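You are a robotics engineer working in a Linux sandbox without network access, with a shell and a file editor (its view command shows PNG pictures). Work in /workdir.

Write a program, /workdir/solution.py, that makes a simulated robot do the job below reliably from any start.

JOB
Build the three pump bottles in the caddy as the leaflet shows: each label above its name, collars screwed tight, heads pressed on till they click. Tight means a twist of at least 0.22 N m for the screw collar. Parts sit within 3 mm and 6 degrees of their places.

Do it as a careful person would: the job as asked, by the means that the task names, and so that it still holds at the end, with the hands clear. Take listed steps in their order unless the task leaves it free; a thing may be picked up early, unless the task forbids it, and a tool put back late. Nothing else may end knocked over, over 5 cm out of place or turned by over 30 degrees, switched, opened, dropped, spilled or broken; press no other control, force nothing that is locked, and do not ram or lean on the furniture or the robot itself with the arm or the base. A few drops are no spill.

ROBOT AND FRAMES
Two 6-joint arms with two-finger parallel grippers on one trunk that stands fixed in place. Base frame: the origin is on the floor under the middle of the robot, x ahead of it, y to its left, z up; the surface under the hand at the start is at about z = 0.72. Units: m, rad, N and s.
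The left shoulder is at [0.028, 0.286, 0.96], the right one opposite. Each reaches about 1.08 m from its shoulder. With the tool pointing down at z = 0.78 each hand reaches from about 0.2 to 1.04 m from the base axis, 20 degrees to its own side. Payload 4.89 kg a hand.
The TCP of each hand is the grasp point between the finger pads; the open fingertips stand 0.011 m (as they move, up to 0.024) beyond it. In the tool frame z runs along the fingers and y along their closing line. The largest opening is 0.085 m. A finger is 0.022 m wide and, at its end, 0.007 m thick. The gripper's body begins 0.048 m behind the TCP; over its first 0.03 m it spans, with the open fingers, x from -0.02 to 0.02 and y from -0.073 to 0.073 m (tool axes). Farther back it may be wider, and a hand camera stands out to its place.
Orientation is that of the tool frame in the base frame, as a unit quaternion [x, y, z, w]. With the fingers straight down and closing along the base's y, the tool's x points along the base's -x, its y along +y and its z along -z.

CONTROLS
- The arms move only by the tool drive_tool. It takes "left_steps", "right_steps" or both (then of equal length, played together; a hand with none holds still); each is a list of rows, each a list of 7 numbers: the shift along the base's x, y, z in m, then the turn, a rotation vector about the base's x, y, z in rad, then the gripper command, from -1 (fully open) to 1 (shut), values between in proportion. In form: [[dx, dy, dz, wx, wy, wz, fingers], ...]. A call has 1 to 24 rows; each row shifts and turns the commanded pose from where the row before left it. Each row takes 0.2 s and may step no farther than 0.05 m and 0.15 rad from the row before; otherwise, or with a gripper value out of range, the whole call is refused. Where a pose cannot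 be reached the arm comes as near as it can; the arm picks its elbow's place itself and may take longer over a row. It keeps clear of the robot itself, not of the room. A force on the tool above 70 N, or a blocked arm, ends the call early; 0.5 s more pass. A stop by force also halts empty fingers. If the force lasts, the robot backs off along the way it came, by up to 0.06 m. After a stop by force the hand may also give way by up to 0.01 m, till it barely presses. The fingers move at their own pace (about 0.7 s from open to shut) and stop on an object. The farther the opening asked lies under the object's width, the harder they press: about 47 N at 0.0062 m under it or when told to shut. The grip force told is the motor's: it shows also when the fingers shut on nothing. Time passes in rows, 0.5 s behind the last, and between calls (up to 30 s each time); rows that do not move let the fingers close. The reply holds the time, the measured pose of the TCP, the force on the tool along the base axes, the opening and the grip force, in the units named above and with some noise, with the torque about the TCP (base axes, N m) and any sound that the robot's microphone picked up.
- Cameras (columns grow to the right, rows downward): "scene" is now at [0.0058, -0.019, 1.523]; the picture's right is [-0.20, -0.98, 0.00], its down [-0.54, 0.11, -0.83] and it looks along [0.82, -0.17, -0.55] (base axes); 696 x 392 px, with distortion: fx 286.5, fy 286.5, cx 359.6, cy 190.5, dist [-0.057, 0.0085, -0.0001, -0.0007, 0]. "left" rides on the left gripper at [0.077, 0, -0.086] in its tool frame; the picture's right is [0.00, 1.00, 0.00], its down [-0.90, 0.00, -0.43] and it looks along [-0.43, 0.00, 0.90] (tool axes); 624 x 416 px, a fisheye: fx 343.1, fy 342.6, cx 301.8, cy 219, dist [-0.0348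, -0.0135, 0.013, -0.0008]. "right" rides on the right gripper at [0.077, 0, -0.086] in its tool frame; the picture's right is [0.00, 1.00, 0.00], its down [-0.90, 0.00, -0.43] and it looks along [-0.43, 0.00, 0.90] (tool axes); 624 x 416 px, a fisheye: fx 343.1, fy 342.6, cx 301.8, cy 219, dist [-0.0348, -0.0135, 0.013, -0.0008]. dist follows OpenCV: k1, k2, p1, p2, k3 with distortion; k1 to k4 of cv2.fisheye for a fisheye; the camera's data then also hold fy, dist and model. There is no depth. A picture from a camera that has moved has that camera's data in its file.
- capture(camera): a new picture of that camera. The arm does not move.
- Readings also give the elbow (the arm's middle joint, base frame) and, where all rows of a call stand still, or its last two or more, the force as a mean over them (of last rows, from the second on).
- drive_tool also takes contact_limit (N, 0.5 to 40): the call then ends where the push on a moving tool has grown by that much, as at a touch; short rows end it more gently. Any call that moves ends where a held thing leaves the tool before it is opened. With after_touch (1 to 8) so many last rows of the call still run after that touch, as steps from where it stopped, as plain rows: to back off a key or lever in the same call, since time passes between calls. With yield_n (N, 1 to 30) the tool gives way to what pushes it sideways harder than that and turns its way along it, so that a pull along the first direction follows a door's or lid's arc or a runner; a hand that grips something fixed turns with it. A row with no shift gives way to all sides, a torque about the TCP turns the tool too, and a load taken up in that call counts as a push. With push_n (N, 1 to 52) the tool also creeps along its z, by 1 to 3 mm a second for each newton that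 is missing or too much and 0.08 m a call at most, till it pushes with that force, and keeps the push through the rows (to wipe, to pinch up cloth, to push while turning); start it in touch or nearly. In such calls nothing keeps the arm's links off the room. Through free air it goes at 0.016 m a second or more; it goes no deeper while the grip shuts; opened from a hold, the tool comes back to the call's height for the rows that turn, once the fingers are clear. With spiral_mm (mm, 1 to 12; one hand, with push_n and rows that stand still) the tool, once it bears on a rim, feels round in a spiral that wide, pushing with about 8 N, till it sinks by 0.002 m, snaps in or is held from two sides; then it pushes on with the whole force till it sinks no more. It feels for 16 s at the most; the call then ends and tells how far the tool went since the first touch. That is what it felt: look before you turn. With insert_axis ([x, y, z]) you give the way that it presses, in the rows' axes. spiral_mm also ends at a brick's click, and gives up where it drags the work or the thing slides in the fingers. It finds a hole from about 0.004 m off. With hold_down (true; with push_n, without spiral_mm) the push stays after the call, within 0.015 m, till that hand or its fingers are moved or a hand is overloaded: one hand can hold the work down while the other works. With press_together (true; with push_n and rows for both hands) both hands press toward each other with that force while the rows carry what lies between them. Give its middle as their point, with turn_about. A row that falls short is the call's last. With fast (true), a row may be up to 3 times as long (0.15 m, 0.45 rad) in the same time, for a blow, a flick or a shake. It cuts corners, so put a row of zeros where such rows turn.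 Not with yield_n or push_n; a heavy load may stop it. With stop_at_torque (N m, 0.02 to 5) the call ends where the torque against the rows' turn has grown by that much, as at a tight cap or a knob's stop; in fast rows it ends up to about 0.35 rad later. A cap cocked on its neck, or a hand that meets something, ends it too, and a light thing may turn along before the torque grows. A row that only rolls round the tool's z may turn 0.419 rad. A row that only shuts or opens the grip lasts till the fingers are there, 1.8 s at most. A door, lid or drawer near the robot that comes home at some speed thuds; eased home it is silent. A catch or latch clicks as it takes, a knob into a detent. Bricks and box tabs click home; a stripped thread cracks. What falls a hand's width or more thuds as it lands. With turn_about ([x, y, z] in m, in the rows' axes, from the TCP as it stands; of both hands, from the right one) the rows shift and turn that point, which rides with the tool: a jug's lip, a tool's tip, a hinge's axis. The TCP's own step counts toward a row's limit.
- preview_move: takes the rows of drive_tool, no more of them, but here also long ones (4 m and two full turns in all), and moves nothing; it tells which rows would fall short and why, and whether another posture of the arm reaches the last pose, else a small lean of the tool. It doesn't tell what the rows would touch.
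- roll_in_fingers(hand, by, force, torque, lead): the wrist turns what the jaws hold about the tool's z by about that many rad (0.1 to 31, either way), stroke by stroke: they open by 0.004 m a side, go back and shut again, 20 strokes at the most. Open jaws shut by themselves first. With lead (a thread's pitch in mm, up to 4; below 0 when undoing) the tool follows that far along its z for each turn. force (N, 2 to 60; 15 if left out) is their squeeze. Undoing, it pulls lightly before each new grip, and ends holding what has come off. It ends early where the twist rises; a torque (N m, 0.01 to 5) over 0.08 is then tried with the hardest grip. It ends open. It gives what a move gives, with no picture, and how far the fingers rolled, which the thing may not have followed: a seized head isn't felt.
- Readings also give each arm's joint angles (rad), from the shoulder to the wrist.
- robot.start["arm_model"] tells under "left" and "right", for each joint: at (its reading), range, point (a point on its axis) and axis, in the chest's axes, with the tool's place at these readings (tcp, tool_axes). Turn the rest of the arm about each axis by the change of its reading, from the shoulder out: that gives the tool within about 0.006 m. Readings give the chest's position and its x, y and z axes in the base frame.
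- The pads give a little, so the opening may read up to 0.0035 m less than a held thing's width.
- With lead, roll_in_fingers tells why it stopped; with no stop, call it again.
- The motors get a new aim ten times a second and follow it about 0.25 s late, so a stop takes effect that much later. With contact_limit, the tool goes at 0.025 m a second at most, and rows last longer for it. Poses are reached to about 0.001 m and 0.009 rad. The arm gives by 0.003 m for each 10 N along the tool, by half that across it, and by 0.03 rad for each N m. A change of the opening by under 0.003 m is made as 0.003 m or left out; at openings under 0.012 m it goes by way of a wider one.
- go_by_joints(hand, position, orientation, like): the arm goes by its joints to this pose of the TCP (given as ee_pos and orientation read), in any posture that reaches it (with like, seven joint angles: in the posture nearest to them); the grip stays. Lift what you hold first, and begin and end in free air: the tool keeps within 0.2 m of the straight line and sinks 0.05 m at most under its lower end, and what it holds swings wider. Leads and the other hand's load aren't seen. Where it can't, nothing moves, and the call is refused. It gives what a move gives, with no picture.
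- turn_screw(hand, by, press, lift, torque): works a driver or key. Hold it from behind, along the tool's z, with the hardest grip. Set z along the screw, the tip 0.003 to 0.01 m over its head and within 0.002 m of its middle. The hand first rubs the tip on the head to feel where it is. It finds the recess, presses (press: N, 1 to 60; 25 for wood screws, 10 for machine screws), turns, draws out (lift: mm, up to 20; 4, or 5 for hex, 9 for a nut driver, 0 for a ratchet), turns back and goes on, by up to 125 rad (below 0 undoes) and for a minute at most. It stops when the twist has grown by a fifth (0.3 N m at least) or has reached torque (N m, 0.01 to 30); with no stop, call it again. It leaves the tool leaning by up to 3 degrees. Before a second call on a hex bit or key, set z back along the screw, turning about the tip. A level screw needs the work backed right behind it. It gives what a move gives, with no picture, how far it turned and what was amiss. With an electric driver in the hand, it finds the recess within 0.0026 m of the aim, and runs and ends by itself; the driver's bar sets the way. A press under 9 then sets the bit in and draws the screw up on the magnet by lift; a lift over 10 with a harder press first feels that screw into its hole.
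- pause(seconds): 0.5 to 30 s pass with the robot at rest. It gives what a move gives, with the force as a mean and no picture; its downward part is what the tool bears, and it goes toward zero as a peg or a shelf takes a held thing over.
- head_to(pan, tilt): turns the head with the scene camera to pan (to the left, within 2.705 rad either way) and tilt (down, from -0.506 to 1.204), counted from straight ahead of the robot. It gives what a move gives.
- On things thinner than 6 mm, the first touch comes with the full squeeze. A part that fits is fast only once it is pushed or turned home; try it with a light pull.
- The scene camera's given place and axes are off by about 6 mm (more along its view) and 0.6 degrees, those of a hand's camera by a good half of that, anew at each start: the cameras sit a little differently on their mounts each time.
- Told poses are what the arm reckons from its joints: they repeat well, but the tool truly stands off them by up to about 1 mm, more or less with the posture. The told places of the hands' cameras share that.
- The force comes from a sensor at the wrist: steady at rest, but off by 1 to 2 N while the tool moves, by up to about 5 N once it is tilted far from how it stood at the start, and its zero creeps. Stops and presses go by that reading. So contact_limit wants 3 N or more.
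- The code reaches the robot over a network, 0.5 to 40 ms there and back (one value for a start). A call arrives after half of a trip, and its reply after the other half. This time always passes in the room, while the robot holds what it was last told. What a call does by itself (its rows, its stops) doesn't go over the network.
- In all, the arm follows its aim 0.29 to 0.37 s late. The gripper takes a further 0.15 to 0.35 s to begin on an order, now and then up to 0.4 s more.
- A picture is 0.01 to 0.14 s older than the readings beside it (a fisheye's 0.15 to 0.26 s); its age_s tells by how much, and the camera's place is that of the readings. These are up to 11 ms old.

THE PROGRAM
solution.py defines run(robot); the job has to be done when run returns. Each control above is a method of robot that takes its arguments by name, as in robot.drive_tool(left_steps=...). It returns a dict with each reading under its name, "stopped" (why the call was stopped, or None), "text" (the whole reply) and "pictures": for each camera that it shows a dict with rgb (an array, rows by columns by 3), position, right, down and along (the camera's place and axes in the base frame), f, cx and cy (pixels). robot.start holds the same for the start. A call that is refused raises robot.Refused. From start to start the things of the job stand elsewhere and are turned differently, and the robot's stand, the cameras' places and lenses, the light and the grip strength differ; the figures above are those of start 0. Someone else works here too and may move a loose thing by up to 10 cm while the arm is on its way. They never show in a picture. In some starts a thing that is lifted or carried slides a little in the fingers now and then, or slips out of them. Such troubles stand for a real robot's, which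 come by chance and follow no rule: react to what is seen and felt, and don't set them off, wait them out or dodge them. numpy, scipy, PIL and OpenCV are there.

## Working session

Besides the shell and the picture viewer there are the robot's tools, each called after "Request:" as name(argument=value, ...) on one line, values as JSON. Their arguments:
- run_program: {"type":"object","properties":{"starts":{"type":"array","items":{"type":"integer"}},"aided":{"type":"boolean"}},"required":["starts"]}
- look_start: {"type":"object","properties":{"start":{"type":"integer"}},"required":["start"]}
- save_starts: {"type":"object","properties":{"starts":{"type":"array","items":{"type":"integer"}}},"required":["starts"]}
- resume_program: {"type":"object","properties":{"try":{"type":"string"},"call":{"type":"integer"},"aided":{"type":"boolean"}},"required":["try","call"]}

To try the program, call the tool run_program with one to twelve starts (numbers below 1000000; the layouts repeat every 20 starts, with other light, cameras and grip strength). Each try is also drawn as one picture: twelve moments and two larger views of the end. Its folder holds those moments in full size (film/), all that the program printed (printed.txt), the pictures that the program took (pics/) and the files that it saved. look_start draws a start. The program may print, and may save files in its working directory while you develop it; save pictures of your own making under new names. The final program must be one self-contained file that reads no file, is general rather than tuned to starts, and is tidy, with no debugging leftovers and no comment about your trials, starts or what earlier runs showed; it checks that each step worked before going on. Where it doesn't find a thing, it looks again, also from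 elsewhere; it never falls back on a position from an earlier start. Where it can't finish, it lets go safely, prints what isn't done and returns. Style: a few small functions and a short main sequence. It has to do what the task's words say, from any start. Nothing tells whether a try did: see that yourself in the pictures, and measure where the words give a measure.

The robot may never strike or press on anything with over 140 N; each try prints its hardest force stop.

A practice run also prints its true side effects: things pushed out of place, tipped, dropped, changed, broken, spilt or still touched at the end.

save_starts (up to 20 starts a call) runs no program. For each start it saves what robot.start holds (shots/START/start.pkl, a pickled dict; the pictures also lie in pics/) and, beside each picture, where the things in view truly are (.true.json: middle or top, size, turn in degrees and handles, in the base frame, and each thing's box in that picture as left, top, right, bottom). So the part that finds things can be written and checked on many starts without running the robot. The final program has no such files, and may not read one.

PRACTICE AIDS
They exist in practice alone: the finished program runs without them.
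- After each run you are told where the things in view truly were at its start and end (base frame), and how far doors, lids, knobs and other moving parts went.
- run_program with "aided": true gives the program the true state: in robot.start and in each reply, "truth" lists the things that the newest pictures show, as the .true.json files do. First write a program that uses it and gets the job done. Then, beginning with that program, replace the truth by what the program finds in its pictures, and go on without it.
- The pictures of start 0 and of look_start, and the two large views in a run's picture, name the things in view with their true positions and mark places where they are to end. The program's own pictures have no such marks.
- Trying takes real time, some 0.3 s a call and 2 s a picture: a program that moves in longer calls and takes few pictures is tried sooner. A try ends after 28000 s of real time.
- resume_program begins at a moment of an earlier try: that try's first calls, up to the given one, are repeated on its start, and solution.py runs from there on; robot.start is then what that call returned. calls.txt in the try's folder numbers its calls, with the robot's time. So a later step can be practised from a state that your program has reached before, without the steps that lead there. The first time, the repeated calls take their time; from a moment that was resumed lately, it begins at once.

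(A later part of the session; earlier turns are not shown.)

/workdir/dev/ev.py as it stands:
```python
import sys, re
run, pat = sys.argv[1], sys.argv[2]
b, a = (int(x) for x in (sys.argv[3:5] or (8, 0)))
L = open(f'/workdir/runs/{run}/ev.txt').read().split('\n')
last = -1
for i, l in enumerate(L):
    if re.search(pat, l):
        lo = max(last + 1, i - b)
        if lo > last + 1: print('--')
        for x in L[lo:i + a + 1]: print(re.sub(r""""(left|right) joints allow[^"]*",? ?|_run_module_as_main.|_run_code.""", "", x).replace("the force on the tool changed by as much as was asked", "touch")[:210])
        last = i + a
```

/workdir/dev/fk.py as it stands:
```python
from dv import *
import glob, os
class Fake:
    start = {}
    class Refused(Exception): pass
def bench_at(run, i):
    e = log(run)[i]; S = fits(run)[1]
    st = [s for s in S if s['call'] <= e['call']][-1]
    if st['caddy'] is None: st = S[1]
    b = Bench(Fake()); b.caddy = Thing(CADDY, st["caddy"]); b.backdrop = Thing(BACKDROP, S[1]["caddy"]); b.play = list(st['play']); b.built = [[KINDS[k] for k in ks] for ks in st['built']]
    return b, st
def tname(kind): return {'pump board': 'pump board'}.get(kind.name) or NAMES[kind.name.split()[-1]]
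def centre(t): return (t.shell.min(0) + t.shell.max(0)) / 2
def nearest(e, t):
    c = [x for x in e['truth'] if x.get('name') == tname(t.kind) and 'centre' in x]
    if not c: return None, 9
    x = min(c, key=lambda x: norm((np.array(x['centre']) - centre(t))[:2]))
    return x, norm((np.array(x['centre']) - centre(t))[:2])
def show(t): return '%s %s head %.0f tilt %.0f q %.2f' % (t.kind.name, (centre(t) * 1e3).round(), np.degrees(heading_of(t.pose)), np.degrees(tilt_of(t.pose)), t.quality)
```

Request:
run_program(starts=[124,125,126,127,128,129,130,131,132,133,134,135], aided=false)

```text
start 124: the program ran to its end; ended at 1788 s after 921 calls; force stops 0; side effects: none; picture: runs/040_start124/film.png
truly, at the start (base frame, m): shower caddy middle [0.738, -0.132, 0.742], turned -93.0 degrees; refill bottle middle [0.805, 0.043, 0.785], turned -90.0 degrees; dip tube pump middle [0.805, -0.314, 0.805], turned -90.0 degrees; refill bottle middle [0.805, 0.189, 0.785], turned -90.0 degrees; dip tube pump middle [0.805, -0.376, 0.805], turned -90.0 degrees; refill bottle middle [0.805, 0.116, 0.785], turned -90.0 degrees; dip tube pump middle [0.805, -0.438, 0.805], turned -90.0 degrees; screw collar middle [0.71, 0.178, 0.738], turned -90.0 degrees; pump head middle [0.708, -0.314, 0.739], turned -90.0 degrees; screw collar middle [0.71, 0.116, 0.738], turned -90.0 degrees; pump head middle [0.708, -0.376, 0.739], turned -90.0 degrees; screw collar middle [0.71, 0.054, 0.738], turned -90.0 degrees; pump head middle [0.708, -0.438, 0.739], turned -90.0 degrees; pump board middle [0.76, -0.376, 0.778], turned -90.0 degrees; bottle board middle [0.76, 0.116, 0.724], turned -90.0 degrees
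truly, at the end (base frame, m): shower caddy middle [0.738, -0.132, 0.742], turned -93.0 degrees; refill bottle middle [0.743, -0.058, 0.788], turned -94.0 degrees; dip tube pump middle [0.739, -0.132, 0.813], turned -98.0 degrees; refill bottle middle [0.739, -0.132, 0.788], turned -94.0 degrees; dip tube pump middle [0.743, -0.057, 0.813], turned -98.0 degrees; refill bottle middle [0.735, -0.205, 0.788], turned -94.0 degrees; dip tube pump middle [0.735, -0.206, 0.813], turned -99.0 degrees; screw collar middle [0.735, -0.205, 0.842], turned 69.0 degrees; pump head middle [0.723, -0.205, 0.884], turned -94.0 degrees; screw collar middle [0.743, -0.058, 0.842], turned 68.0 degrees; pump head middle [0.731, -0.056, 0.884], turned -95.0 degrees; screw collar middle [0.739, -0.132, 0.842], turned 63.0 degrees; pump head middle [0.727, -0.131, 0.884], turned -94.0 degrees; pump board middle [0.76, -0.376, 0.778], turned -90.0 degrees
teal bottle: built
purple bottle: built
orange bottle: built

start 125: the program ran to its end; ended at 3839 s after 1375 calls; force stops 0; side effects: none; picture: runs/040_start125/film.png
truly, at the start (base frame, m): shower caddy middle [0.641, -0.072, 0.742], turned -89.0 degrees; refill bottle middle [0.704, 0.094, 0.785], turned -96.0 degrees; dip tube pump middle [0.705, -0.264, 0.805], turned -90.0 degrees; refill bottle middle [0.72, 0.238, 0.785], turned -96.0 degrees; dip tube pump middle [0.705, -0.326, 0.805], turned -90.0 degrees; refill bottle middle [0.712, 0.166, 0.785], turned -96.0 degrees; dip tube pump middle [0.705, -0.388, 0.805], turned -90.0 degrees; screw collar middle [0.624, 0.237, 0.738], turned -96.0 degrees; pump head middle [0.608, -0.264, 0.739], turned -90.0 degrees; screw collar middle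 [0.618, 0.176, 0.738], turned -96.0 degrees; pump head middle [0.608, -0.326, 0.739], turned -90.0 degrees; screw collar middle [0.611, 0.114, 0.738], turned -96.0 degrees; pump head middle [0.608, -0.388, 0.739], turned -90.0 degrees; pump board middle [0.66, -0.326, 0.778], turned -90.0 degrees; bottle board middle [0.667, 0.17, 0.724], turned -96.0 degrees
truly, at the end (base frame, m): shower caddy middle [0.641, -0.072, 0.742], turned -90.0 degrees; refill bottle middle [0.641, 0.002, 0.788], turned -89.0 degrees; dip tube pump middle [0.642, -0.145, 0.813], turned -91.0 degrees; refill bottle middle [0.641, -0.072, 0.788], turned -90.0 degrees; dip tube pump middle [0.641, 0.002, 0.813], turned -87.0 degrees; refill bottle middle [0.642, -0.146, 0.788], turned -90.0 degrees; dip tube pump middle [0.641, -0.072, 0.813], turned -73.0 degrees; screw collar middle [0.642, -0.146, 0.842], turned 61.0 degrees; pump head middle [0.629, 0.002, 0.884], turned -91.0 degrees; screw collar middle [0.641, -0.072, 0.842], turned 64.0 degrees; pump head middle [0.629, -0.072, 0.884], turned -90.0 degrees; screw collar middle [0.641, 0.002, 0.842], turned 64.0 degrees; pump head middle [0.687, -0.399, 0.739], turned -86.0 degrees; pump board middle [0.66, -0.326, 0.778], turned -90.0 degrees; bottle board middle [0.667, 0.17, 0.724], turned -96.0 degrees
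bring: the head is not where it was
bring: no such part is seen that a hand could take
bring: no such part is seen that a hand could take
bring: no such part is seen that a hand could take
bring: no such part is seen that a hand could take
bring: no such part is seen that a hand could take
bring: no such part is seen that a hand could take
bring: no such part is seen that a hand could take
bring: no such part is seen that a hand could take
gave up after 8 tries
teal bottle: built
purple bottle: built
orange bottle: not done: head

start 126: the program ran to its end; ended at 1725 s after 886 calls; force stops 0; side effects: none; picture: runs/040_start126/film.png
truly, at the start (base frame, m): shower caddy middle [0.64, 0.02, 0.742], turned -90.0 degrees; refill bottle middle [0.705, 0.193, 0.785], turned -90.0 degrees; dip tube pump middle [0.705, -0.164, 0.805], turned -90.0 degrees; refill bottle middle [0.705, 0.339, 0.785], turned -90.0 degrees; dip tube pump middle [0.705, -0.226, 0.805], turned -90.0 degrees; refill bottle middle [0.705, 0.266, 0.785], turned -90.0 degrees; dip tube pump middle [0.705, -0.288, 0.805], turned -90.0 degrees; screw collar middle [0.61, 0.328, 0.738], turned -90.0 degrees; pump head middle [0.608, -0.164, 0.739], turned -90.0 degrees; screw collar middle [0.61, 0.266, 0.738], turned -90.0 degrees; pump head middle [0.608, -0.226, 0.739], turned -90.0 degrees; screw collar middle [0.61, 0.204, 0.738], turned -90.0 degrees; pump head middle [0.608, -0.288, 0.739], turned -90.0 degrees; pump board middle [0.66, -0.226, 0.778], turned -90.0 degrees; bottle board middle [0.66, 0.266, 0.724], turned -90.0 degrees
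truly, at the end (base frame, m): shower caddy middle [0.64, 0.02, 0.742], turned -91.0 degrees; refill bottle middle [0.641, 0.094, 0.788], turned -91.0 degrees; dip tube pump middle [0.64, -0.053, 0.813], turned -96.0 degrees; refill bottle middle [0.64, 0.021, 0.788], turned -91.0 degrees; dip tube pump middle [0.64, 0.021, 0.813], turned -97.0 degrees; refill bottle middle [0.64, -0.054, 0.788], turned -91.0 degrees; dip tube pump middle [0.641, 0.095, 0.813], turned -100.0 degrees; screw collar middle [0.64, -0.054, 0.842], turned 70.0 degrees; pump head middle [0.629, 0.095, 0.884], turned -92.0 degrees; screw collar middle [0.641, 0.094, 0.842], turned 70.0 degrees; pump head middle [0.628, 0.021, 0.884], turned -91.0 degrees; screw collar middle [0.64, 0.021, 0.842], turned 71.0 degrees; pump head middle [0.628, -0.053, 0.884], turned -92.0 degrees; bottle board middle [0.66, 0.266, 0.724], turned -90.0 degrees; pump board middle [0.66, -0.226, 0.778], turned -90.0 degrees
teal bottle: built
purple bottle: built
orange bottle: built

start 127: the program ran to its end; ended at 1941 s after 922 calls; force stops 0; side effects: none; picture: runs/040_start127/film.png
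truly, at the start (base frame, m): shower caddy middle [0.69, 0.02, 0.742], turned -90.0 degrees; refill bottle middle [0.745, 0.195, 0.785], turned -99.0 degrees; dip tube pump middle [0.755, -0.164, 0.805], turned -90.0 degrees; refill bottle middle [0.768, 0.338, 0.785], turned -99.0 degrees; dip tube pump middle [0.755, -0.226, 0.805], turned -90.0 degrees; refill bottle middle [0.756, 0.266, 0.785], turned -99.0 degrees; dip tube pump middle [0.755, -0.288, 0.805], turned -90.0 degrees; screw collar middle [0.673, 0.343, 0.738], turned -99.0 degrees; pump head middle [0.658, -0.164, 0.739], turned -90.0 degrees; screw collar middle [0.663, 0.281, 0.738], turned -99.0 degrees; pump head middle [0.658, -0.226, 0.739], turned -90.0 degrees; screw collar middle [0.653, 0.22, 0.738], turned -99.0 degrees; pump head middle [0.658, -0.288, 0.739], turned -90.0 degrees; bottle board middle [0.712, 0.273, 0.724], turned -99.0 degrees; pump board middle [0.71, -0.226, 0.778], turned -90.0 degrees; small towel middle [0.987, 0.485, 0.742], its own corners [[0.957, 0.483, 0.723], [0.871, 0.421, 0.751], [0.918, 0.446, 0.779], [1.075, 0.613, 0.728]], 26% lying open
truly, at the end (base frame, m): shower caddy middle [0.69, 0.02, 0.742], turned -91.0 degrees; refill bottle middle [0.692, 0.094, 0.788], turned -91.0 degrees; dip tube pump middle [0.692, 0.093, 0.813], turned -92.0 degrees; refill bottle middle [0.69, 0.02, 0.788], turned -91.0 degrees; dip tube pump middle [0.689, -0.054, 0.813], turned -97.0 degrees; refill bottle middle [0.689, -0.054, 0.788], turned -91.0 degrees; dip tube pump middle [0.69, 0.019, 0.813], turned -102.0 degrees; screw collar middle [0.69, 0.02, 0.842], turned 58.0 degrees; pump head middle [0.678, 0.02, 0.884], turned -93.0 degrees; screw collar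 middle [0.689, -0.054, 0.842], turned 54.0 degrees; pump head middle [0.677, -0.054, 0.884], turned -91.0 degrees; screw collar middle [0.692, 0.094, 0.842], turned 60.0 degrees; pump head middle [0.68, 0.093, 0.884], turned -91.0 degrees; bottle board middle [0.712, 0.273, 0.724], turned -99.0 degrees; pump board middle [0.71, -0.226, 0.778], turned -90.0 degrees
teal bottle: built
purple bottle: built
orange bottle: built

start 128: the program ran to its end; ended at 1730 s after 919 calls; force stops 0; side effects: none; picture: runs/040_start128/film.png
truly, at the start (base frame, m): shower caddy middle [0.739, -0.132, 0.742], turned -90.0 degrees; refill bottle middle [0.803, 0.052, 0.785], turned -92.0 degrees; dip tube pump middle [0.805, -0.314, 0.805], turned -90.0 degrees; refill bottle middle [0.808, 0.197, 0.785], turned -92.0 degrees; dip tube pump middle [0.805, -0.376, 0.805], turned -90.0 degrees; refill bottle middle [0.805, 0.125, 0.785], turned -92.0 degrees; dip tube pump middle [0.805, -0.438, 0.805], turned -90.0 degrees; screw collar middle [0.712, 0.19, 0.738], turned -92.0 degrees; pump head middle [0.708, -0.314, 0.739], turned -90.0 degrees; screw collar middle [0.711, 0.128, 0.738], turned -92.0 degrees; pump head middle [0.708, -0.376, 0.739], turned -90.0 degrees; screw collar middle [0.709, 0.066, 0.738], turned -92.0 degrees; pump head middle [0.708, -0.438, 0.739], turned -90.0 degrees; pump board middle [0.76, -0.376, 0.778], turned -90.0 degrees; bottle board middle [0.76, 0.126, 0.724], turned -92.0 degrees
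truly, at the end (base frame, m): shower caddy middle [0.739, -0.133, 0.742], turned -90.0 degrees; refill bottle middle [0.74, -0.058, 0.788], turned -91.0 degrees; dip tube pump middle [0.74, -0.058, 0.813], turned -87.0 degrees; refill bottle middle [0.74, -0.132, 0.788], turned -91.0 degrees; dip tube pump middle [0.739, -0.207, 0.813], turned -87.0 degrees; refill bottle middle [0.739, -0.207, 0.788], turned -91.0 degrees; dip tube pump middle [0.74, -0.132, 0.813], turned -96.0 degrees; screw collar middle [0.74, -0.132, 0.842], turned 70.0 degrees; pump head middle [0.728, -0.132, 0.884], turned -90.0 degrees; screw collar middle [0.739, -0.207, 0.842], turned 71.0 degrees; pump head middle [0.727, -0.207, 0.884], turned -90.0 degrees; screw collar middle [0.74, -0.058, 0.842], turned 68.0 degrees; pump head middle [0.728, -0.058, 0.884], turned -91.0 degrees; pump board middle [0.76, -0.376, 0.778], turned -90.0 degrees
teal bottle: built
purple bottle: built
orange bottle: built

start 129: the program ran to its end; ended at 1972 s after 1022 calls; force stops 0; side effects: none; picture: runs/040_start129/film.png
truly, at the start (base frame, m): shower caddy middle [0.74, -0.13, 0.742], turned -90.0 degrees; refill bottle middle [0.805, 0.043, 0.785], turned -90.0 degrees; dip tube pump middle [0.805, -0.314, 0.805], turned -90.0 degrees; refill bottle middle [0.805, 0.189, 0.785], turned -90.0 degrees; dip tube pump middle [0.805, -0.376, 0.805], turned -90.0 degrees; refill bottle middle [0.805, 0.116, 0.785], turned -90.0 degrees; dip tube pump middle [0.805, -0.438, 0.805], turned -90.0 degrees; screw collar middle [0.71, 0.178, 0.738], turned -90.0 degrees; pump head middle [0.708, -0.314, 0.739], turned -90.0 degrees; screw collar middle [0.71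, 0.116, 0.738], turned -90.0 degrees; pump head middle [0.708, -0.376, 0.739], turned -90.0 degrees; screw collar middle [0.71, 0.054, 0.738], turned -90.0 degrees; pump head middle [0.708, -0.438, 0.739], turned -90.0 degrees; pump board middle [0.76, -0.376, 0.778], turned -90.0 degrees; bottle board middle [0.76, 0.116, 0.724], turned -90.0 degrees
truly, at the end (base frame, m): shower caddy middle [0.74, -0.13, 0.742], turned -91.0 degrees; refill bottle middle [0.741, -0.056, 0.788], turned -91.0 degrees; dip tube pump middle [0.741, -0.129, 0.813], turned -97.0 degrees; refill bottle middle [0.74, -0.129, 0.788], turned -91.0 degrees; dip tube pump middle [0.739, -0.204, 0.813], turned -85.0 degrees; refill bottle middle [0.739, -0.204, 0.788], turned -91.0 degrees; dip tube pump middle [0.742, -0.055, 0.813], turned -88.0 degrees; screw collar middle [0.739, -0.204, 0.842], turned 70.0 degrees; pump head middle [0.727, -0.204, 0.884], turned -91.0 degrees; screw collar middle [0.741, -0.056, 0.842], turned 69.0 degrees; pump head middle [0.729, -0.129, 0.884], turned -92.0 degrees; screw collar middle [0.74, -0.129, 0.842], turned 71.0 degrees; pump head middle [0.73, -0.055, 0.885], turned -91.0 degrees; pump board middle [0.76, -0.376, 0.778], turned -90.0 degrees
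teal bottle: built
purple bottle: built
orange bottle: built

start 130: the program ran to its end; ended at 1838 s after 903 calls; force stops 0; side effects: none; picture: runs/040_start130/film.png
truly, at the start (base frame, m): shower caddy middle [0.687, -0.026, 0.742], turned -91.0 degrees; refill bottle middle [0.748, 0.147, 0.785], turned -87.0 degrees; dip tube pump middle [0.755, -0.214, 0.805], turned -90.0 degrees; refill bottle middle [0.74, 0.292, 0.785], turned -87.0 degrees; dip tube pump middle [0.755, -0.276, 0.805], turned -90.0 degrees; refill bottle middle [0.744, 0.22, 0.785], turned -87.0 degrees; dip tube pump middle [0.755, -0.338, 0.805], turned -90.0 degrees; screw collar middle [0.646, 0.276, 0.738], turned -87.0 degrees; pump head middle [0.658, -0.214, 0.739], turned -90.0 degrees; screw collar middle [0.649, 0.215, 0.738], turned -87.0 degrees; pump head middle [0.658, -0.276, 0.739], turned -90.0 degrees; screw collar middle [0.653, 0.153, 0.738], turned -87.0 degrees; pump head middle [0.658, -0.338, 0.739], turned -90.0 degrees; pump board middle [0.71, -0.276, 0.778], turned -90.0 degrees; bottle board middle [0.699, 0.217, 0.724], turned -87.0 degrees
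truly, at the end (base frame, m): shower caddy middle [0.688, -0.026, 0.742], turned -92.0 degrees; refill bottle middle [0.69, 0.048, 0.788], turned -92.0 degrees; dip tube pump middle [0.689, 0.048, 0.813], turned -95.0 degrees; refill bottle middle [0.688, -0.025, 0.788], turned -92.0 degrees; dip tube pump middle [0.685, -0.1, 0.813], turned -84.0 degrees; refill bottle middle [0.686, -0.1, 0.788], turned -92.0 degrees; dip tube pump middle [0.688, -0.025, 0.813], turned -99.0 degrees; screw collar middle [0.686, -0.1, 0.842], turned 68.0 degrees; pump head middle [0.673, -0.099, 0.884], turned -94.0 degrees; screw collar middle [0.69, 0.048, 0.842], turned 81.0 degrees; pump head middle [0.676, -0.024, 0.884], turned -92.0 degrees; screw collar middle [0.688, -0.025, 0.842], turned 74.0 degrees; pump head middle [0.677, 0.048, 0.884], turned -91.0 degrees; pump board middle [0.71, -0.276, 0.778], turned -90.0 degrees; bottle board middle [0.699, 0.217, 0.724], turned -87.0 degrees
teal bottle: built
purple bottle: built
orange bottle: built

start 131: the program ran to its end; ended at 1729 s after 849 calls; force stops 0; side effects: none; picture: runs/040_start131/film.png
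truly, at the start (base frame, m): shower caddy middle [0.69, -0.08, 0.742], turned -90.0 degrees; refill bottle middle [0.733, 0.084, 0.785], turned -97.0 degrees; dip tube pump middle [0.755, -0.264, 0.805], turned -90.0 degrees; refill bottle middle [0.751, 0.228, 0.785], turned -97.0 degrees; dip tube pump middle [0.755, -0.326, 0.805], turned -90.0 degrees; refill bottle middle [0.742, 0.156, 0.785], turned -97.0 degrees; dip tube pump middle [0.755, -0.388, 0.805], turned -90.0 degrees; screw collar middle [0.656, 0.229, 0.738], turned -97.0 degrees; pump head middle [0.658, -0.264, 0.739], turned -90.0 degrees; screw collar middle [0.648, 0.168, 0.738], turned -97.0 degrees; pump head middle [0.658, -0.326, 0.739], turned -90.0 degrees; screw collar middle [0.64, 0.106, 0.738], turned -97.0 degrees; pump head middle [0.658, -0.388, 0.739], turned -90.0 degrees; pump board middle [0.71, -0.326, 0.778], turned -90.0 degrees; bottle board middle [0.698, 0.162, 0.724], turned -97.0 degrees
truly, at the end (base frame, m): shower caddy middle [0.69, -0.08, 0.742], turned -91.0 degrees; refill bottle middle [0.691, -0.005, 0.788], turned -91.0 degrees; dip tube pump middle [0.691, -0.006, 0.813], turned -93.0 degrees; refill bottle middle [0.69, -0.08, 0.788], turned -91.0 degrees; dip tube pump middle [0.69, -0.08, 0.813], turned -94.0 degrees; refill bottle middle [0.689, -0.155, 0.788], turned -91.0 degrees; dip tube pump middle [0.689, -0.154, 0.813], turned -97.0 degrees; screw collar middle [0.69, -0.08, 0.842], turned 62.0 degrees; pump head middle [0.678, -0.005, 0.884], turned -91.0 degrees; screw collar middle [0.689, -0.155, 0.842], turned 57.0 degrees; pump head middle [0.677, -0.153, 0.884], turned -94.0 degrees; screw collar middle [0.691, -0.005, 0.842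], turned 59.0 degrees; pump head middle [0.678, -0.08, 0.884], turned -91.0 degrees; pump board middle [0.71, -0.326, 0.778], turned -90.0 degrees
bring: the left hand has not closed on its part
teal bottle: built
purple bottle: built
orange bottle: built

start 132: the program ran to its end; ended at 2081 s after 1086 calls; force stops 0; side effects: none; picture: runs/040_start132/film.png
truly, at the start (base frame, m): shower caddy middle [0.74, 0.07, 0.742], turned -90.0 degrees; refill bottle middle [0.801, 0.244, 0.785], turned -104.0 degrees; dip tube pump middle [0.805, -0.114, 0.805], turned -90.0 degrees; refill bottle middle [0.837, 0.384, 0.785], turned -104.0 degrees; dip tube pump middle [0.805, -0.176, 0.805], turned -90.0 degrees; refill bottle middle [0.819, 0.314, 0.785], turned -104.0 degrees; dip tube pump middle [0.805, -0.238, 0.805], turned -90.0 degrees; screw collar middle [0.742, 0.398, 0.738], turned -104.0 degrees; pump head middle [0.708, -0.114, 0.739], turned -90.0 degrees; screw collar middle [0.727, 0.337, 0.738], turned -104.0 degrees; pump head middle [0.708, -0.176, 0.739], turned -90.0 degrees; screw collar middle [0.712, 0.277, 0.738], turned -104.0 degrees; pump head middle [0.708, -0.238, 0.739], turned -90.0 degrees; pump board middle [0.76, -0.176, 0.778], turned -90.0 degrees
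truly, at the end (base frame, m): shower caddy middle [0.739, 0.071, 0.742], turned -91.0 degrees; refill bottle middle [0.74, 0.145, 0.788], turned -92.0 degrees; dip tube pump middle [0.738, -0.003, 0.813], turned -99.0 degrees; refill bottle middle [0.74, 0.071, 0.788], turned -92.0 degrees; dip tube pump middle [0.741, 0.145, 0.813], turned -98.0 degrees; refill bottle middle [0.737, -0.003, 0.788], turned -92.0 degrees; dip tube pump middle [0.74, 0.072, 0.813], turned -95.0 degrees; screw collar middle [0.737, -0.003, 0.842], turned 54.0 degrees; pump head middle [0.728, 0.072, 0.884], turned -91.0 degrees; screw collar middle [0.74, 0.071, 0.842], turned 53.0 degrees; pump head middle [0.726, -0.002, 0.884], turned -93.0 degrees; screw collar middle [0.74, 0.145, 0.842], turned 56.0 degrees; pump head middle [0.728, 0.145, 0.884], turned -92.0 degrees; bottle board middle [0.775, 0.325, 0.724], turned -104.0 degrees
teal bottle: built
purple bottle: built
orange bottle: built

start 133: the program ran to its end; ended at 1660 s after 858 calls; force stops 0; side effects: none; picture: runs/040_start133/film.png
truly, at the start (base frame, m): shower caddy middle [0.74, -0.08, 0.742], turned -90.0 degrees; refill bottle middle [0.805, 0.093, 0.785], turned -90.0 degrees; dip tube pump middle [0.805, -0.264, 0.805], turned -90.0 degrees; refill bottle middle [0.805, 0.239, 0.785], turned -90.0 degrees; dip tube pump middle [0.805, -0.326, 0.805], turned -90.0 degrees; refill bottle middle [0.805, 0.166, 0.785], turned -90.0 degrees; dip tube pump middle [0.805, -0.388, 0.805], turned -90.0 degrees; screw collar middle [0.71, 0.228, 0.738], turned -90.0 degrees; pump head middle [0.708, -0.264, 0.739], turned -90.0 degrees; screw collar middle [0.71, 0.166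, 0.738], turned -90.0 degrees; pump head middle [0.708, -0.326, 0.739], turned -90.0 degrees; screw collar middle [0.71, 0.104, 0.738], turned -90.0 degrees; pump head middle [0.708, -0.388, 0.739], turned -90.0 degrees; bottle board middle [0.76, 0.166, 0.724], turned -90.0 degrees; pump board middle [0.76, -0.326, 0.778], turned -90.0 degrees
truly, at the end (base frame, m): shower caddy middle [0.74, -0.08, 0.742], turned -91.0 degrees; refill bottle middle [0.741, -0.006, 0.788], turned -91.0 degrees; dip tube pump middle [0.74, -0.153, 0.813], turned -90.0 degrees; refill bottle middle [0.74, -0.08, 0.788], turned -91.0 degrees; dip tube pump middle [0.741, -0.08, 0.813], turned -103.0 degrees; refill bottle middle [0.74, -0.153, 0.788], turned -91.0 degrees; dip tube pump middle [0.741, -0.006, 0.813], turned -93.0 degrees; screw collar middle [0.74, -0.153, 0.842], turned 65.0 degrees; pump head middle [0.728, -0.08, 0.884], turned -91.0 degrees; screw collar middle [0.741, -0.006, 0.842], turned 71.0 degrees; pump head middle [0.729, -0.006, 0.884], turned -90.0 degrees; screw collar middle [0.74, -0.08, 0.842], turned 71.0 degrees; pump head middle [0.728, -0.153, 0.884], turned -92.0 degrees; pump board middle [0.76, -0.326, 0.778], turned -90.0 degrees
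teal bottle: built
purple bottle: built
orange bottle: built

start 134: the program ran to its end; ended at 1762 s after 870 calls; force stops 0; side effects: none; picture: runs/040_start134/film.png
truly, at the start (base frame, m): shower caddy middle [0.734, -0.03, 0.742], turned -92.0 degrees; refill bottle middle [0.805, 0.143, 0.785], turned -90.0 degrees; dip tube pump middle [0.805, -0.214, 0.805], turned -90.0 degrees; refill bottle middle [0.805, 0.289, 0.785], turned -90.0 degrees; dip tube pump middle [0.805, -0.276, 0.805], turned -90.0 degrees; refill bottle middle [0.805, 0.216, 0.785], turned -90.0 degrees; dip tube pump middle [0.805, -0.338, 0.805], turned -90.0 degrees; screw collar middle [0.71, 0.278, 0.738], turned -90.0 degrees; pump head middle [0.708, -0.214, 0.739], turned -90.0 degrees; screw collar middle [0.71, 0.216, 0.738], turned -90.0 degrees; pump head middle [0.708, -0.276, 0.739], turned -90.0 degrees; screw collar middle [0.71, 0.154, 0.738], turned -90.0 degrees; pump head middle [0.708, -0.338, 0.739], turned -90.0 degrees; pump board middle [0.76, -0.276, 0.778], turned -90.0 degrees; bottle board middle [0.76, 0.216, 0.724], turned -90.0 degrees
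truly, at the end (base frame, m): shower caddy middle [0.734, -0.03, 0.742], turned -93.0 degrees; refill bottle middle [0.738, 0.043, 0.788], turned -93.0 degrees; dip tube pump middle [0.73, -0.104, 0.813], turned -98.0 degrees; refill bottle middle [0.735, -0.031, 0.788], turned -93.0 degrees; dip tube pump middle [0.734, -0.031, 0.813], turned -99.0 degrees; refill bottle middle [0.731, -0.105, 0.788], turned -93.0 degrees; dip tube pump middle [0.737, 0.044, 0.813], turned -81.0 degrees; screw collar middle [0.731, -0.105, 0.842], turned 67.0 degrees; pump head middle [0.722, -0.03, 0.884], turned -94.0 degrees; screw collar middle [0.738, 0.043, 0.842], turned 59.0 degrees; pump head middle [0.718, -0.104, 0.884], turned -94.0 degrees; screw collar middle [0.735, -0.031, 0.842], turned 66.0 degrees; pump head middle [0.725, 0.044, 0.884], turned -93.0 degrees; pump board middle [0.76, -0.276, 0.778], turned -90.0 degrees
teal bottle: built
purple bottle: built
orange bottle: built

start 135: the program ran to its end; ended at 1738 s after 933 calls; force stops 0; side effects: none; picture: runs/040_start135/film.png
truly, at the start (base frame, m): shower caddy middle [0.74, 0.02, 0.742], turned -90.0 degrees; refill bottle middle [0.797, 0.204, 0.785], turned -89.0 degrees; dip tube pump middle [0.805, -0.164, 0.805], turned -90.0 degrees; refill bottle middle [0.795, 0.349, 0.785], turned -89.0 degrees; dip tube pump middle [0.805, -0.226, 0.805], turned -90.0 degrees; refill bottle middle [0.796, 0.276, 0.785], turned -89.0 degrees; dip tube pump middle [0.805, -0.288, 0.805], turned -90.0 degrees; screw collar middle [0.7, 0.337, 0.738], turned -89.0 degrees; pump head middle [0.708, -0.164, 0.739], turned -90.0 degrees; screw collar middle [0.701, 0.275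, 0.738], turned -89.0 degrees; pump head middle [0.708, -0.226, 0.739], turned -90.0 degrees; screw collar middle [0.702, 0.213, 0.738], turned -89.0 degrees; pump head middle [0.708, -0.288, 0.739], turned -90.0 degrees; bottle board middle [0.751, 0.276, 0.724], turned -89.0 degrees; pump board middle [0.76, -0.226, 0.778], turned -90.0 degrees
truly, at the end (base frame, m): shower caddy middle [0.74, 0.02, 0.742], turned -91.0 degrees; refill bottle middle [0.741, 0.094, 0.788], turned -91.0 degrees; dip tube pump middle [0.741, 0.094, 0.813], turned -94.0 degrees; refill bottle middle [0.74, 0.021, 0.788], turned -91.0 degrees; dip tube pump middle [0.739, -0.054, 0.813], turned -95.0 degrees; refill bottle middle [0.74, -0.054, 0.788], turned -91.0 degrees; dip tube pump middle [0.74, 0.02, 0.813], turned -98.0 degrees; screw collar middle [0.74, 0.021, 0.842], turned 71.0 degrees; pump head middle [0.728, 0.021, 0.884], turned -91.0 degrees; screw collar middle [0.741, 0.094, 0.842], turned 70.0 degrees; pump head middle [0.727, -0.054, 0.884], turned -90.0 degrees; screw collar middle [0.74, -0.054, 0.842], turned 70.0 degrees; pump head middle [0.729, 0.095, 0.884], turned -91.0 degrees; bottle board middle [0.751, 0.276, 0.724], turned -89.0 degrees; pump board middle [0.76, -0.225, 0.778], turned -90.0 degrees
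bring: the left hand has not closed on its part
teal bottle: built
purple bottle: built
orange bottle: built
```

```bash
cd /workdir; ls runs/040_start125 runs/040_start125/pics | head -30; ls runs/040_start125/pics | wc -l; grep -n capture runs/040_start125/calls.txt | tail -70 | head -30
```

```text
runs/040_start125:
calls.txt
film
film.png
pics
printed.txt
solution.py

runs/040_start125/pics:
000_left.json
000_left.png
000_right.json
000_right.png
000_scene.json
000_scene.png
005_left.json
005_left.png
010_left.json
010_left.png
015_left.json
015_left.png
020_left.json
020_left.png
024_left.json
024_left.png
030_right.json
030_right.png
035_right.json
035_right.png
040_right.json
506
1064:1064 2706.7 s capture
1068:1068 2735.8 s capture
1072:1072 2742.3 s capture
1076:1076 2769.9 s capture
1080:1080 2792.5 s capture
1084:1084 2809.9 s capture
1089:1089 2817.8 s capture
1094:1094 2847.8 s capture
1099:1099 2855.9 s capture
1104:1104 2886.4 s capture
1108:1108 2891.6 s capture
1112:1112 2903.9 s capture
1116:1116 2909.1 s capture
1120:1120 2922.9 s capture
1126:1126 2933.3 s capture
1130:1130 2945.0 s capture
1134:1134 2949.8 s capture
1138:1138 2975.1 s capture
1142:1142 2981.0 s capture
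1146:1146 3008.9 s capture
1150:1150 3015.2 s capture
1154:1154 3043.6 s capture
1158:1158 3067.1 s capture
1162:1162 3083.3 s capture
1167:1167 3091.8 s capture
1172:1172 3121.0 s capture
1177:1177 3128.8 s capture
1182:1182 3159.9 s capture
1186:1186 3165.2 s capture
1190:1190 3178.4 s capture
```

View /workdir/runs/040_start125/film.png

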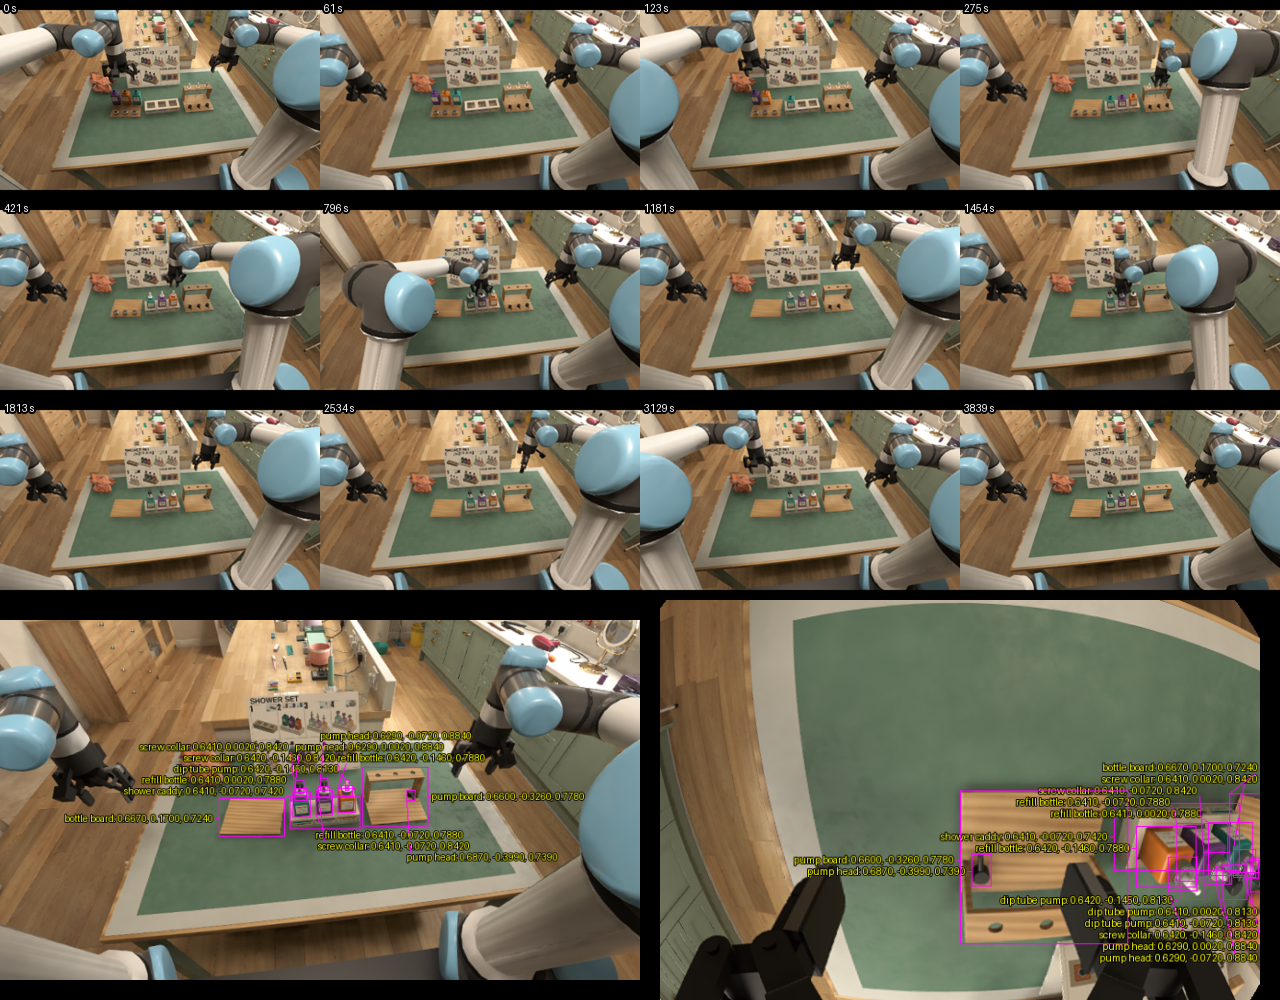

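```bash
cd /workdir; for s in 105 110; do python dev/ev.py 025_start$s "not closed" 9 0 | cut -c1-170; echo; done; cat dev/t9.py | head -50; cat dev/mont.py; sed -n 800,900p runs/040_start125/calls.txt | grep -n capture | tr '\n' ';'
```

```text
--
550 988.8 approach/feel/drive r 6 [0.5405, -0.2642, 0.9099] 0.0352 [0.8, 2.5, -0.9] -0.16 
551 993.8 approach/feel/drive r 22 [0.5885, -0.2643, 0.8105] 0.0352 [0.4, 2.6, -0.8] -0.17 
553 PIC 90 bring/fetch/hover
      fit 90 relocate hover head [ 621.8 -264.1  729. ] yaw -0.4 tilt 0.0 q 0.61  0.4s
      fit 90 relocate hover head [ 622.1 -264.1  745.8] yaw -1.9 tilt 179.6 q 0.46  0.3s
554 998.6 pick/feel/drive r 12 [0.6149, -0.2639, 0.7571] 0.0352 [0.2, 2.3, -0.8] -0.14 
556 PIC 91 bring/fetch/pick
      fit 91 relocate pick head [ 619.4 -268.3  729. ] yaw -5.0 tilt 0.0 q 0.15  0.4s
557 1001.8 clasp/set_fingers/drive r 1 [0.6148, -0.264, 0.7572] 0.0 [0.5, 2.1, -0.8] -0.14 
TROUBLE ('the right hand has not closed on its part',) bring/fetch/pick/clasp

--
396 618.9 approach/feel/drive l 22 [0.6531, 0.1519, 0.812] 0.0448 [0.3, 0.0, 0.7] 0.03 
398 PIC 64 bring/fetch/hover
      fit 64 relocate hover collar [652.3 152.6 728.5] yaw 0.1 tilt 0.0 q 0.63  0.1s
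      fit 64 relocate hover collar [652.5 152.9 745.7] yaw 0.1 tilt 175.7 q 0.49  0.1s
399 621.0 pick/move/drive l 1 [0.6526, 0.1531, 0.8135] 0.0448 [0.2, -0.1, 0.4] 0.01 
400 624.0 pick/feel/drive l 12 [0.6526, 0.1532, 0.7538] 0.0448 [0.3, 0.2, 0.9] 0.03 
402 PIC 65 bring/fetch/pick
      fit 65 relocate pick collar [648.2 155.4 730.6] yaw 0.0 tilt 0.0 q 0.14  0.1s
403 627.2 clasp/set_fingers/drive l 1 [0.6527, 0.1532, 0.7541] 0.0 [0.2, 0.3, 0.4] 0.03 
TROUBLE ('the left hand has not closed on its part',) bring/fetch/pick/clasp

from fk import *
import prog
def reach_model(self, *goals):
    for g in goals:
        w = self.wrist(pose((0.02, 0, 0)) @ g)[1]
        if np.hypot(np.sqrt(max(np.hypot(w[0] - 0.06, w[1] - 0.42 * self.side) ** 2 - 0.134 ** 2, 0)), w[2] - 0.96) > 0.817 or abs(yaw_of(g)) > 2.7: return False
    return True
Hand.reaches = reach_model
Hand.pose = property(lambda self: self.home)
def scene(cx, cy, built):
    b = Bench(Fake()); b.caddy = Thing(CADDY, pose((cx, cy, TABLE))); b.built = built; b.backdrop = Thing(BACKDROP, b.caddy.pose)
    rack = Thing(RACK, pose((cx + 0.066, cy - 0.246, TABLE)))
    b.loose = [rack] + [Thing(HEAD, rack.pose @ pose((-0.085, y, 0.009))) for y in (-0.062, 0, 0.062)][:3 - sum(HEAD in k for k in built)]
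    b.loose += [Thing(PUMP, rack.pose @ pose((0, y, 0.015))) for y in (-0.062, 0, 0.062)][:3 - sum(PUMP in k for k in built)]
    b.loose += [Thing(COLLAR, pose((cx - 0.035, cy + 0.246 + y, TABLE + 0.009))) for y in (-0.062, 0, 0.062)][:3 - sum(COLLAR in k for k in built)]
    b.loose += [Thing(k, pose((cx + 0.06, cy + 0.246 + y, TABLE + 0.009))) for k, y in zip(BOTTLES, (-0.072, 0, 0.072)) if not any(k in x for x in built)]
    return b
def tell(way):
    if not way: return None
    s = '%s yaw %.0f lean %.2f w %.1f z %.1f cost %.1f' % (way.hand.name, np.degrees(yaw_of(way.grip)), lean_of(way.grip), way.width * 1e3, way.grip[2, 3] * 1e3, way.cost)
    if way.aside is not None:
        r = Thing(way.part.kind, way.end @ way.load.pose); s += ' ASIDE lean %.2f yaw %.0f -> tilt %.0f drop %.0f' % (lean_of(way.end), np.degrees(yaw_of(way.end)), np.degrees(tilt_of(r.pose)), (r.shell[:, 2].min() - TABLE) * 1e3)
    return s
if __name__ == '__main__':
    for cx, cy in ((0.69, 0.02), (0.74, -0.13), (0.74, 0.07)):
        built = [[], [], []]
        for kinds in (BOTTLES, [PUMP] * 3, [COLLAR] * 3, [HEAD] * 3):
            for slot, kind in enumerate(kinds):
                b = scene(cx, cy, built); t0 = time.time()
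                if slot != 1: print(cx, cy, slot, kind.name, tell(plan(b, [t for t in b.loose if t.kind is kind][-1], slot)), '%.1fs' % (time.time() - t0))
                built[slot].append(kind)
import sys, cv2, numpy as np
# usage: mont.py out scale cols rot files...
out, sc, cols, rot = sys.argv[1], float(sys.argv[2]), int(sys.argv[3]), int(sys.argv[4])
ims = []
for f in sys.argv[5:]:
    im = cv2.imread(f)
    if rot: im = im[::-1, ::-1]
    im = cv2.resize(im, None, fx=sc, fy=sc, interpolation=cv2.INTER_CUBIC)
    cv2.putText(im, f.split('/')[-1], (5, 15), 0, 0.5, (0, 255, 255), 1)
    ims.append(im)
H = max(i.shape[0] for i in ims); W = max(i.shape[1] for i in ims)
M = np.zeros((H * ((len(ims) + cols - 1) // cols), W * cols, 3), np.uint8)
for k, i in enumerate(ims): M[k // cols * H:k // cols * H + i.shape[0], k % cols * W:k % cols * W + i.shape[1]] = i
cv2.imwrite(out, M)
3:802 1788.6 s capture;9:808 1797.5 s capture;13:812 1802.7 s capture;17:816 1815.0 s capture;21:820 1820.4 s capture;25:824 1835.2 s capture;29:828 1841.0 s capture;33:832 1868.8 s capture;37:836 1875.3 s capture;41:840 1908.7 s capture;45:844 1915.2 s capture;49:848 1945.3 s capture;53:852 1970.6 s capture;57:856 1999.3 s capture;62:861 2007.4 s capture;67:866 2035.9 s capture;72:871 2043.8 s capture;78:877 2074.0 s capture;85:884 2085.7 s capture;89:888 2105.0 s capture;95:894 2114.4 s capture;99:898 2127.8 s capture;
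```

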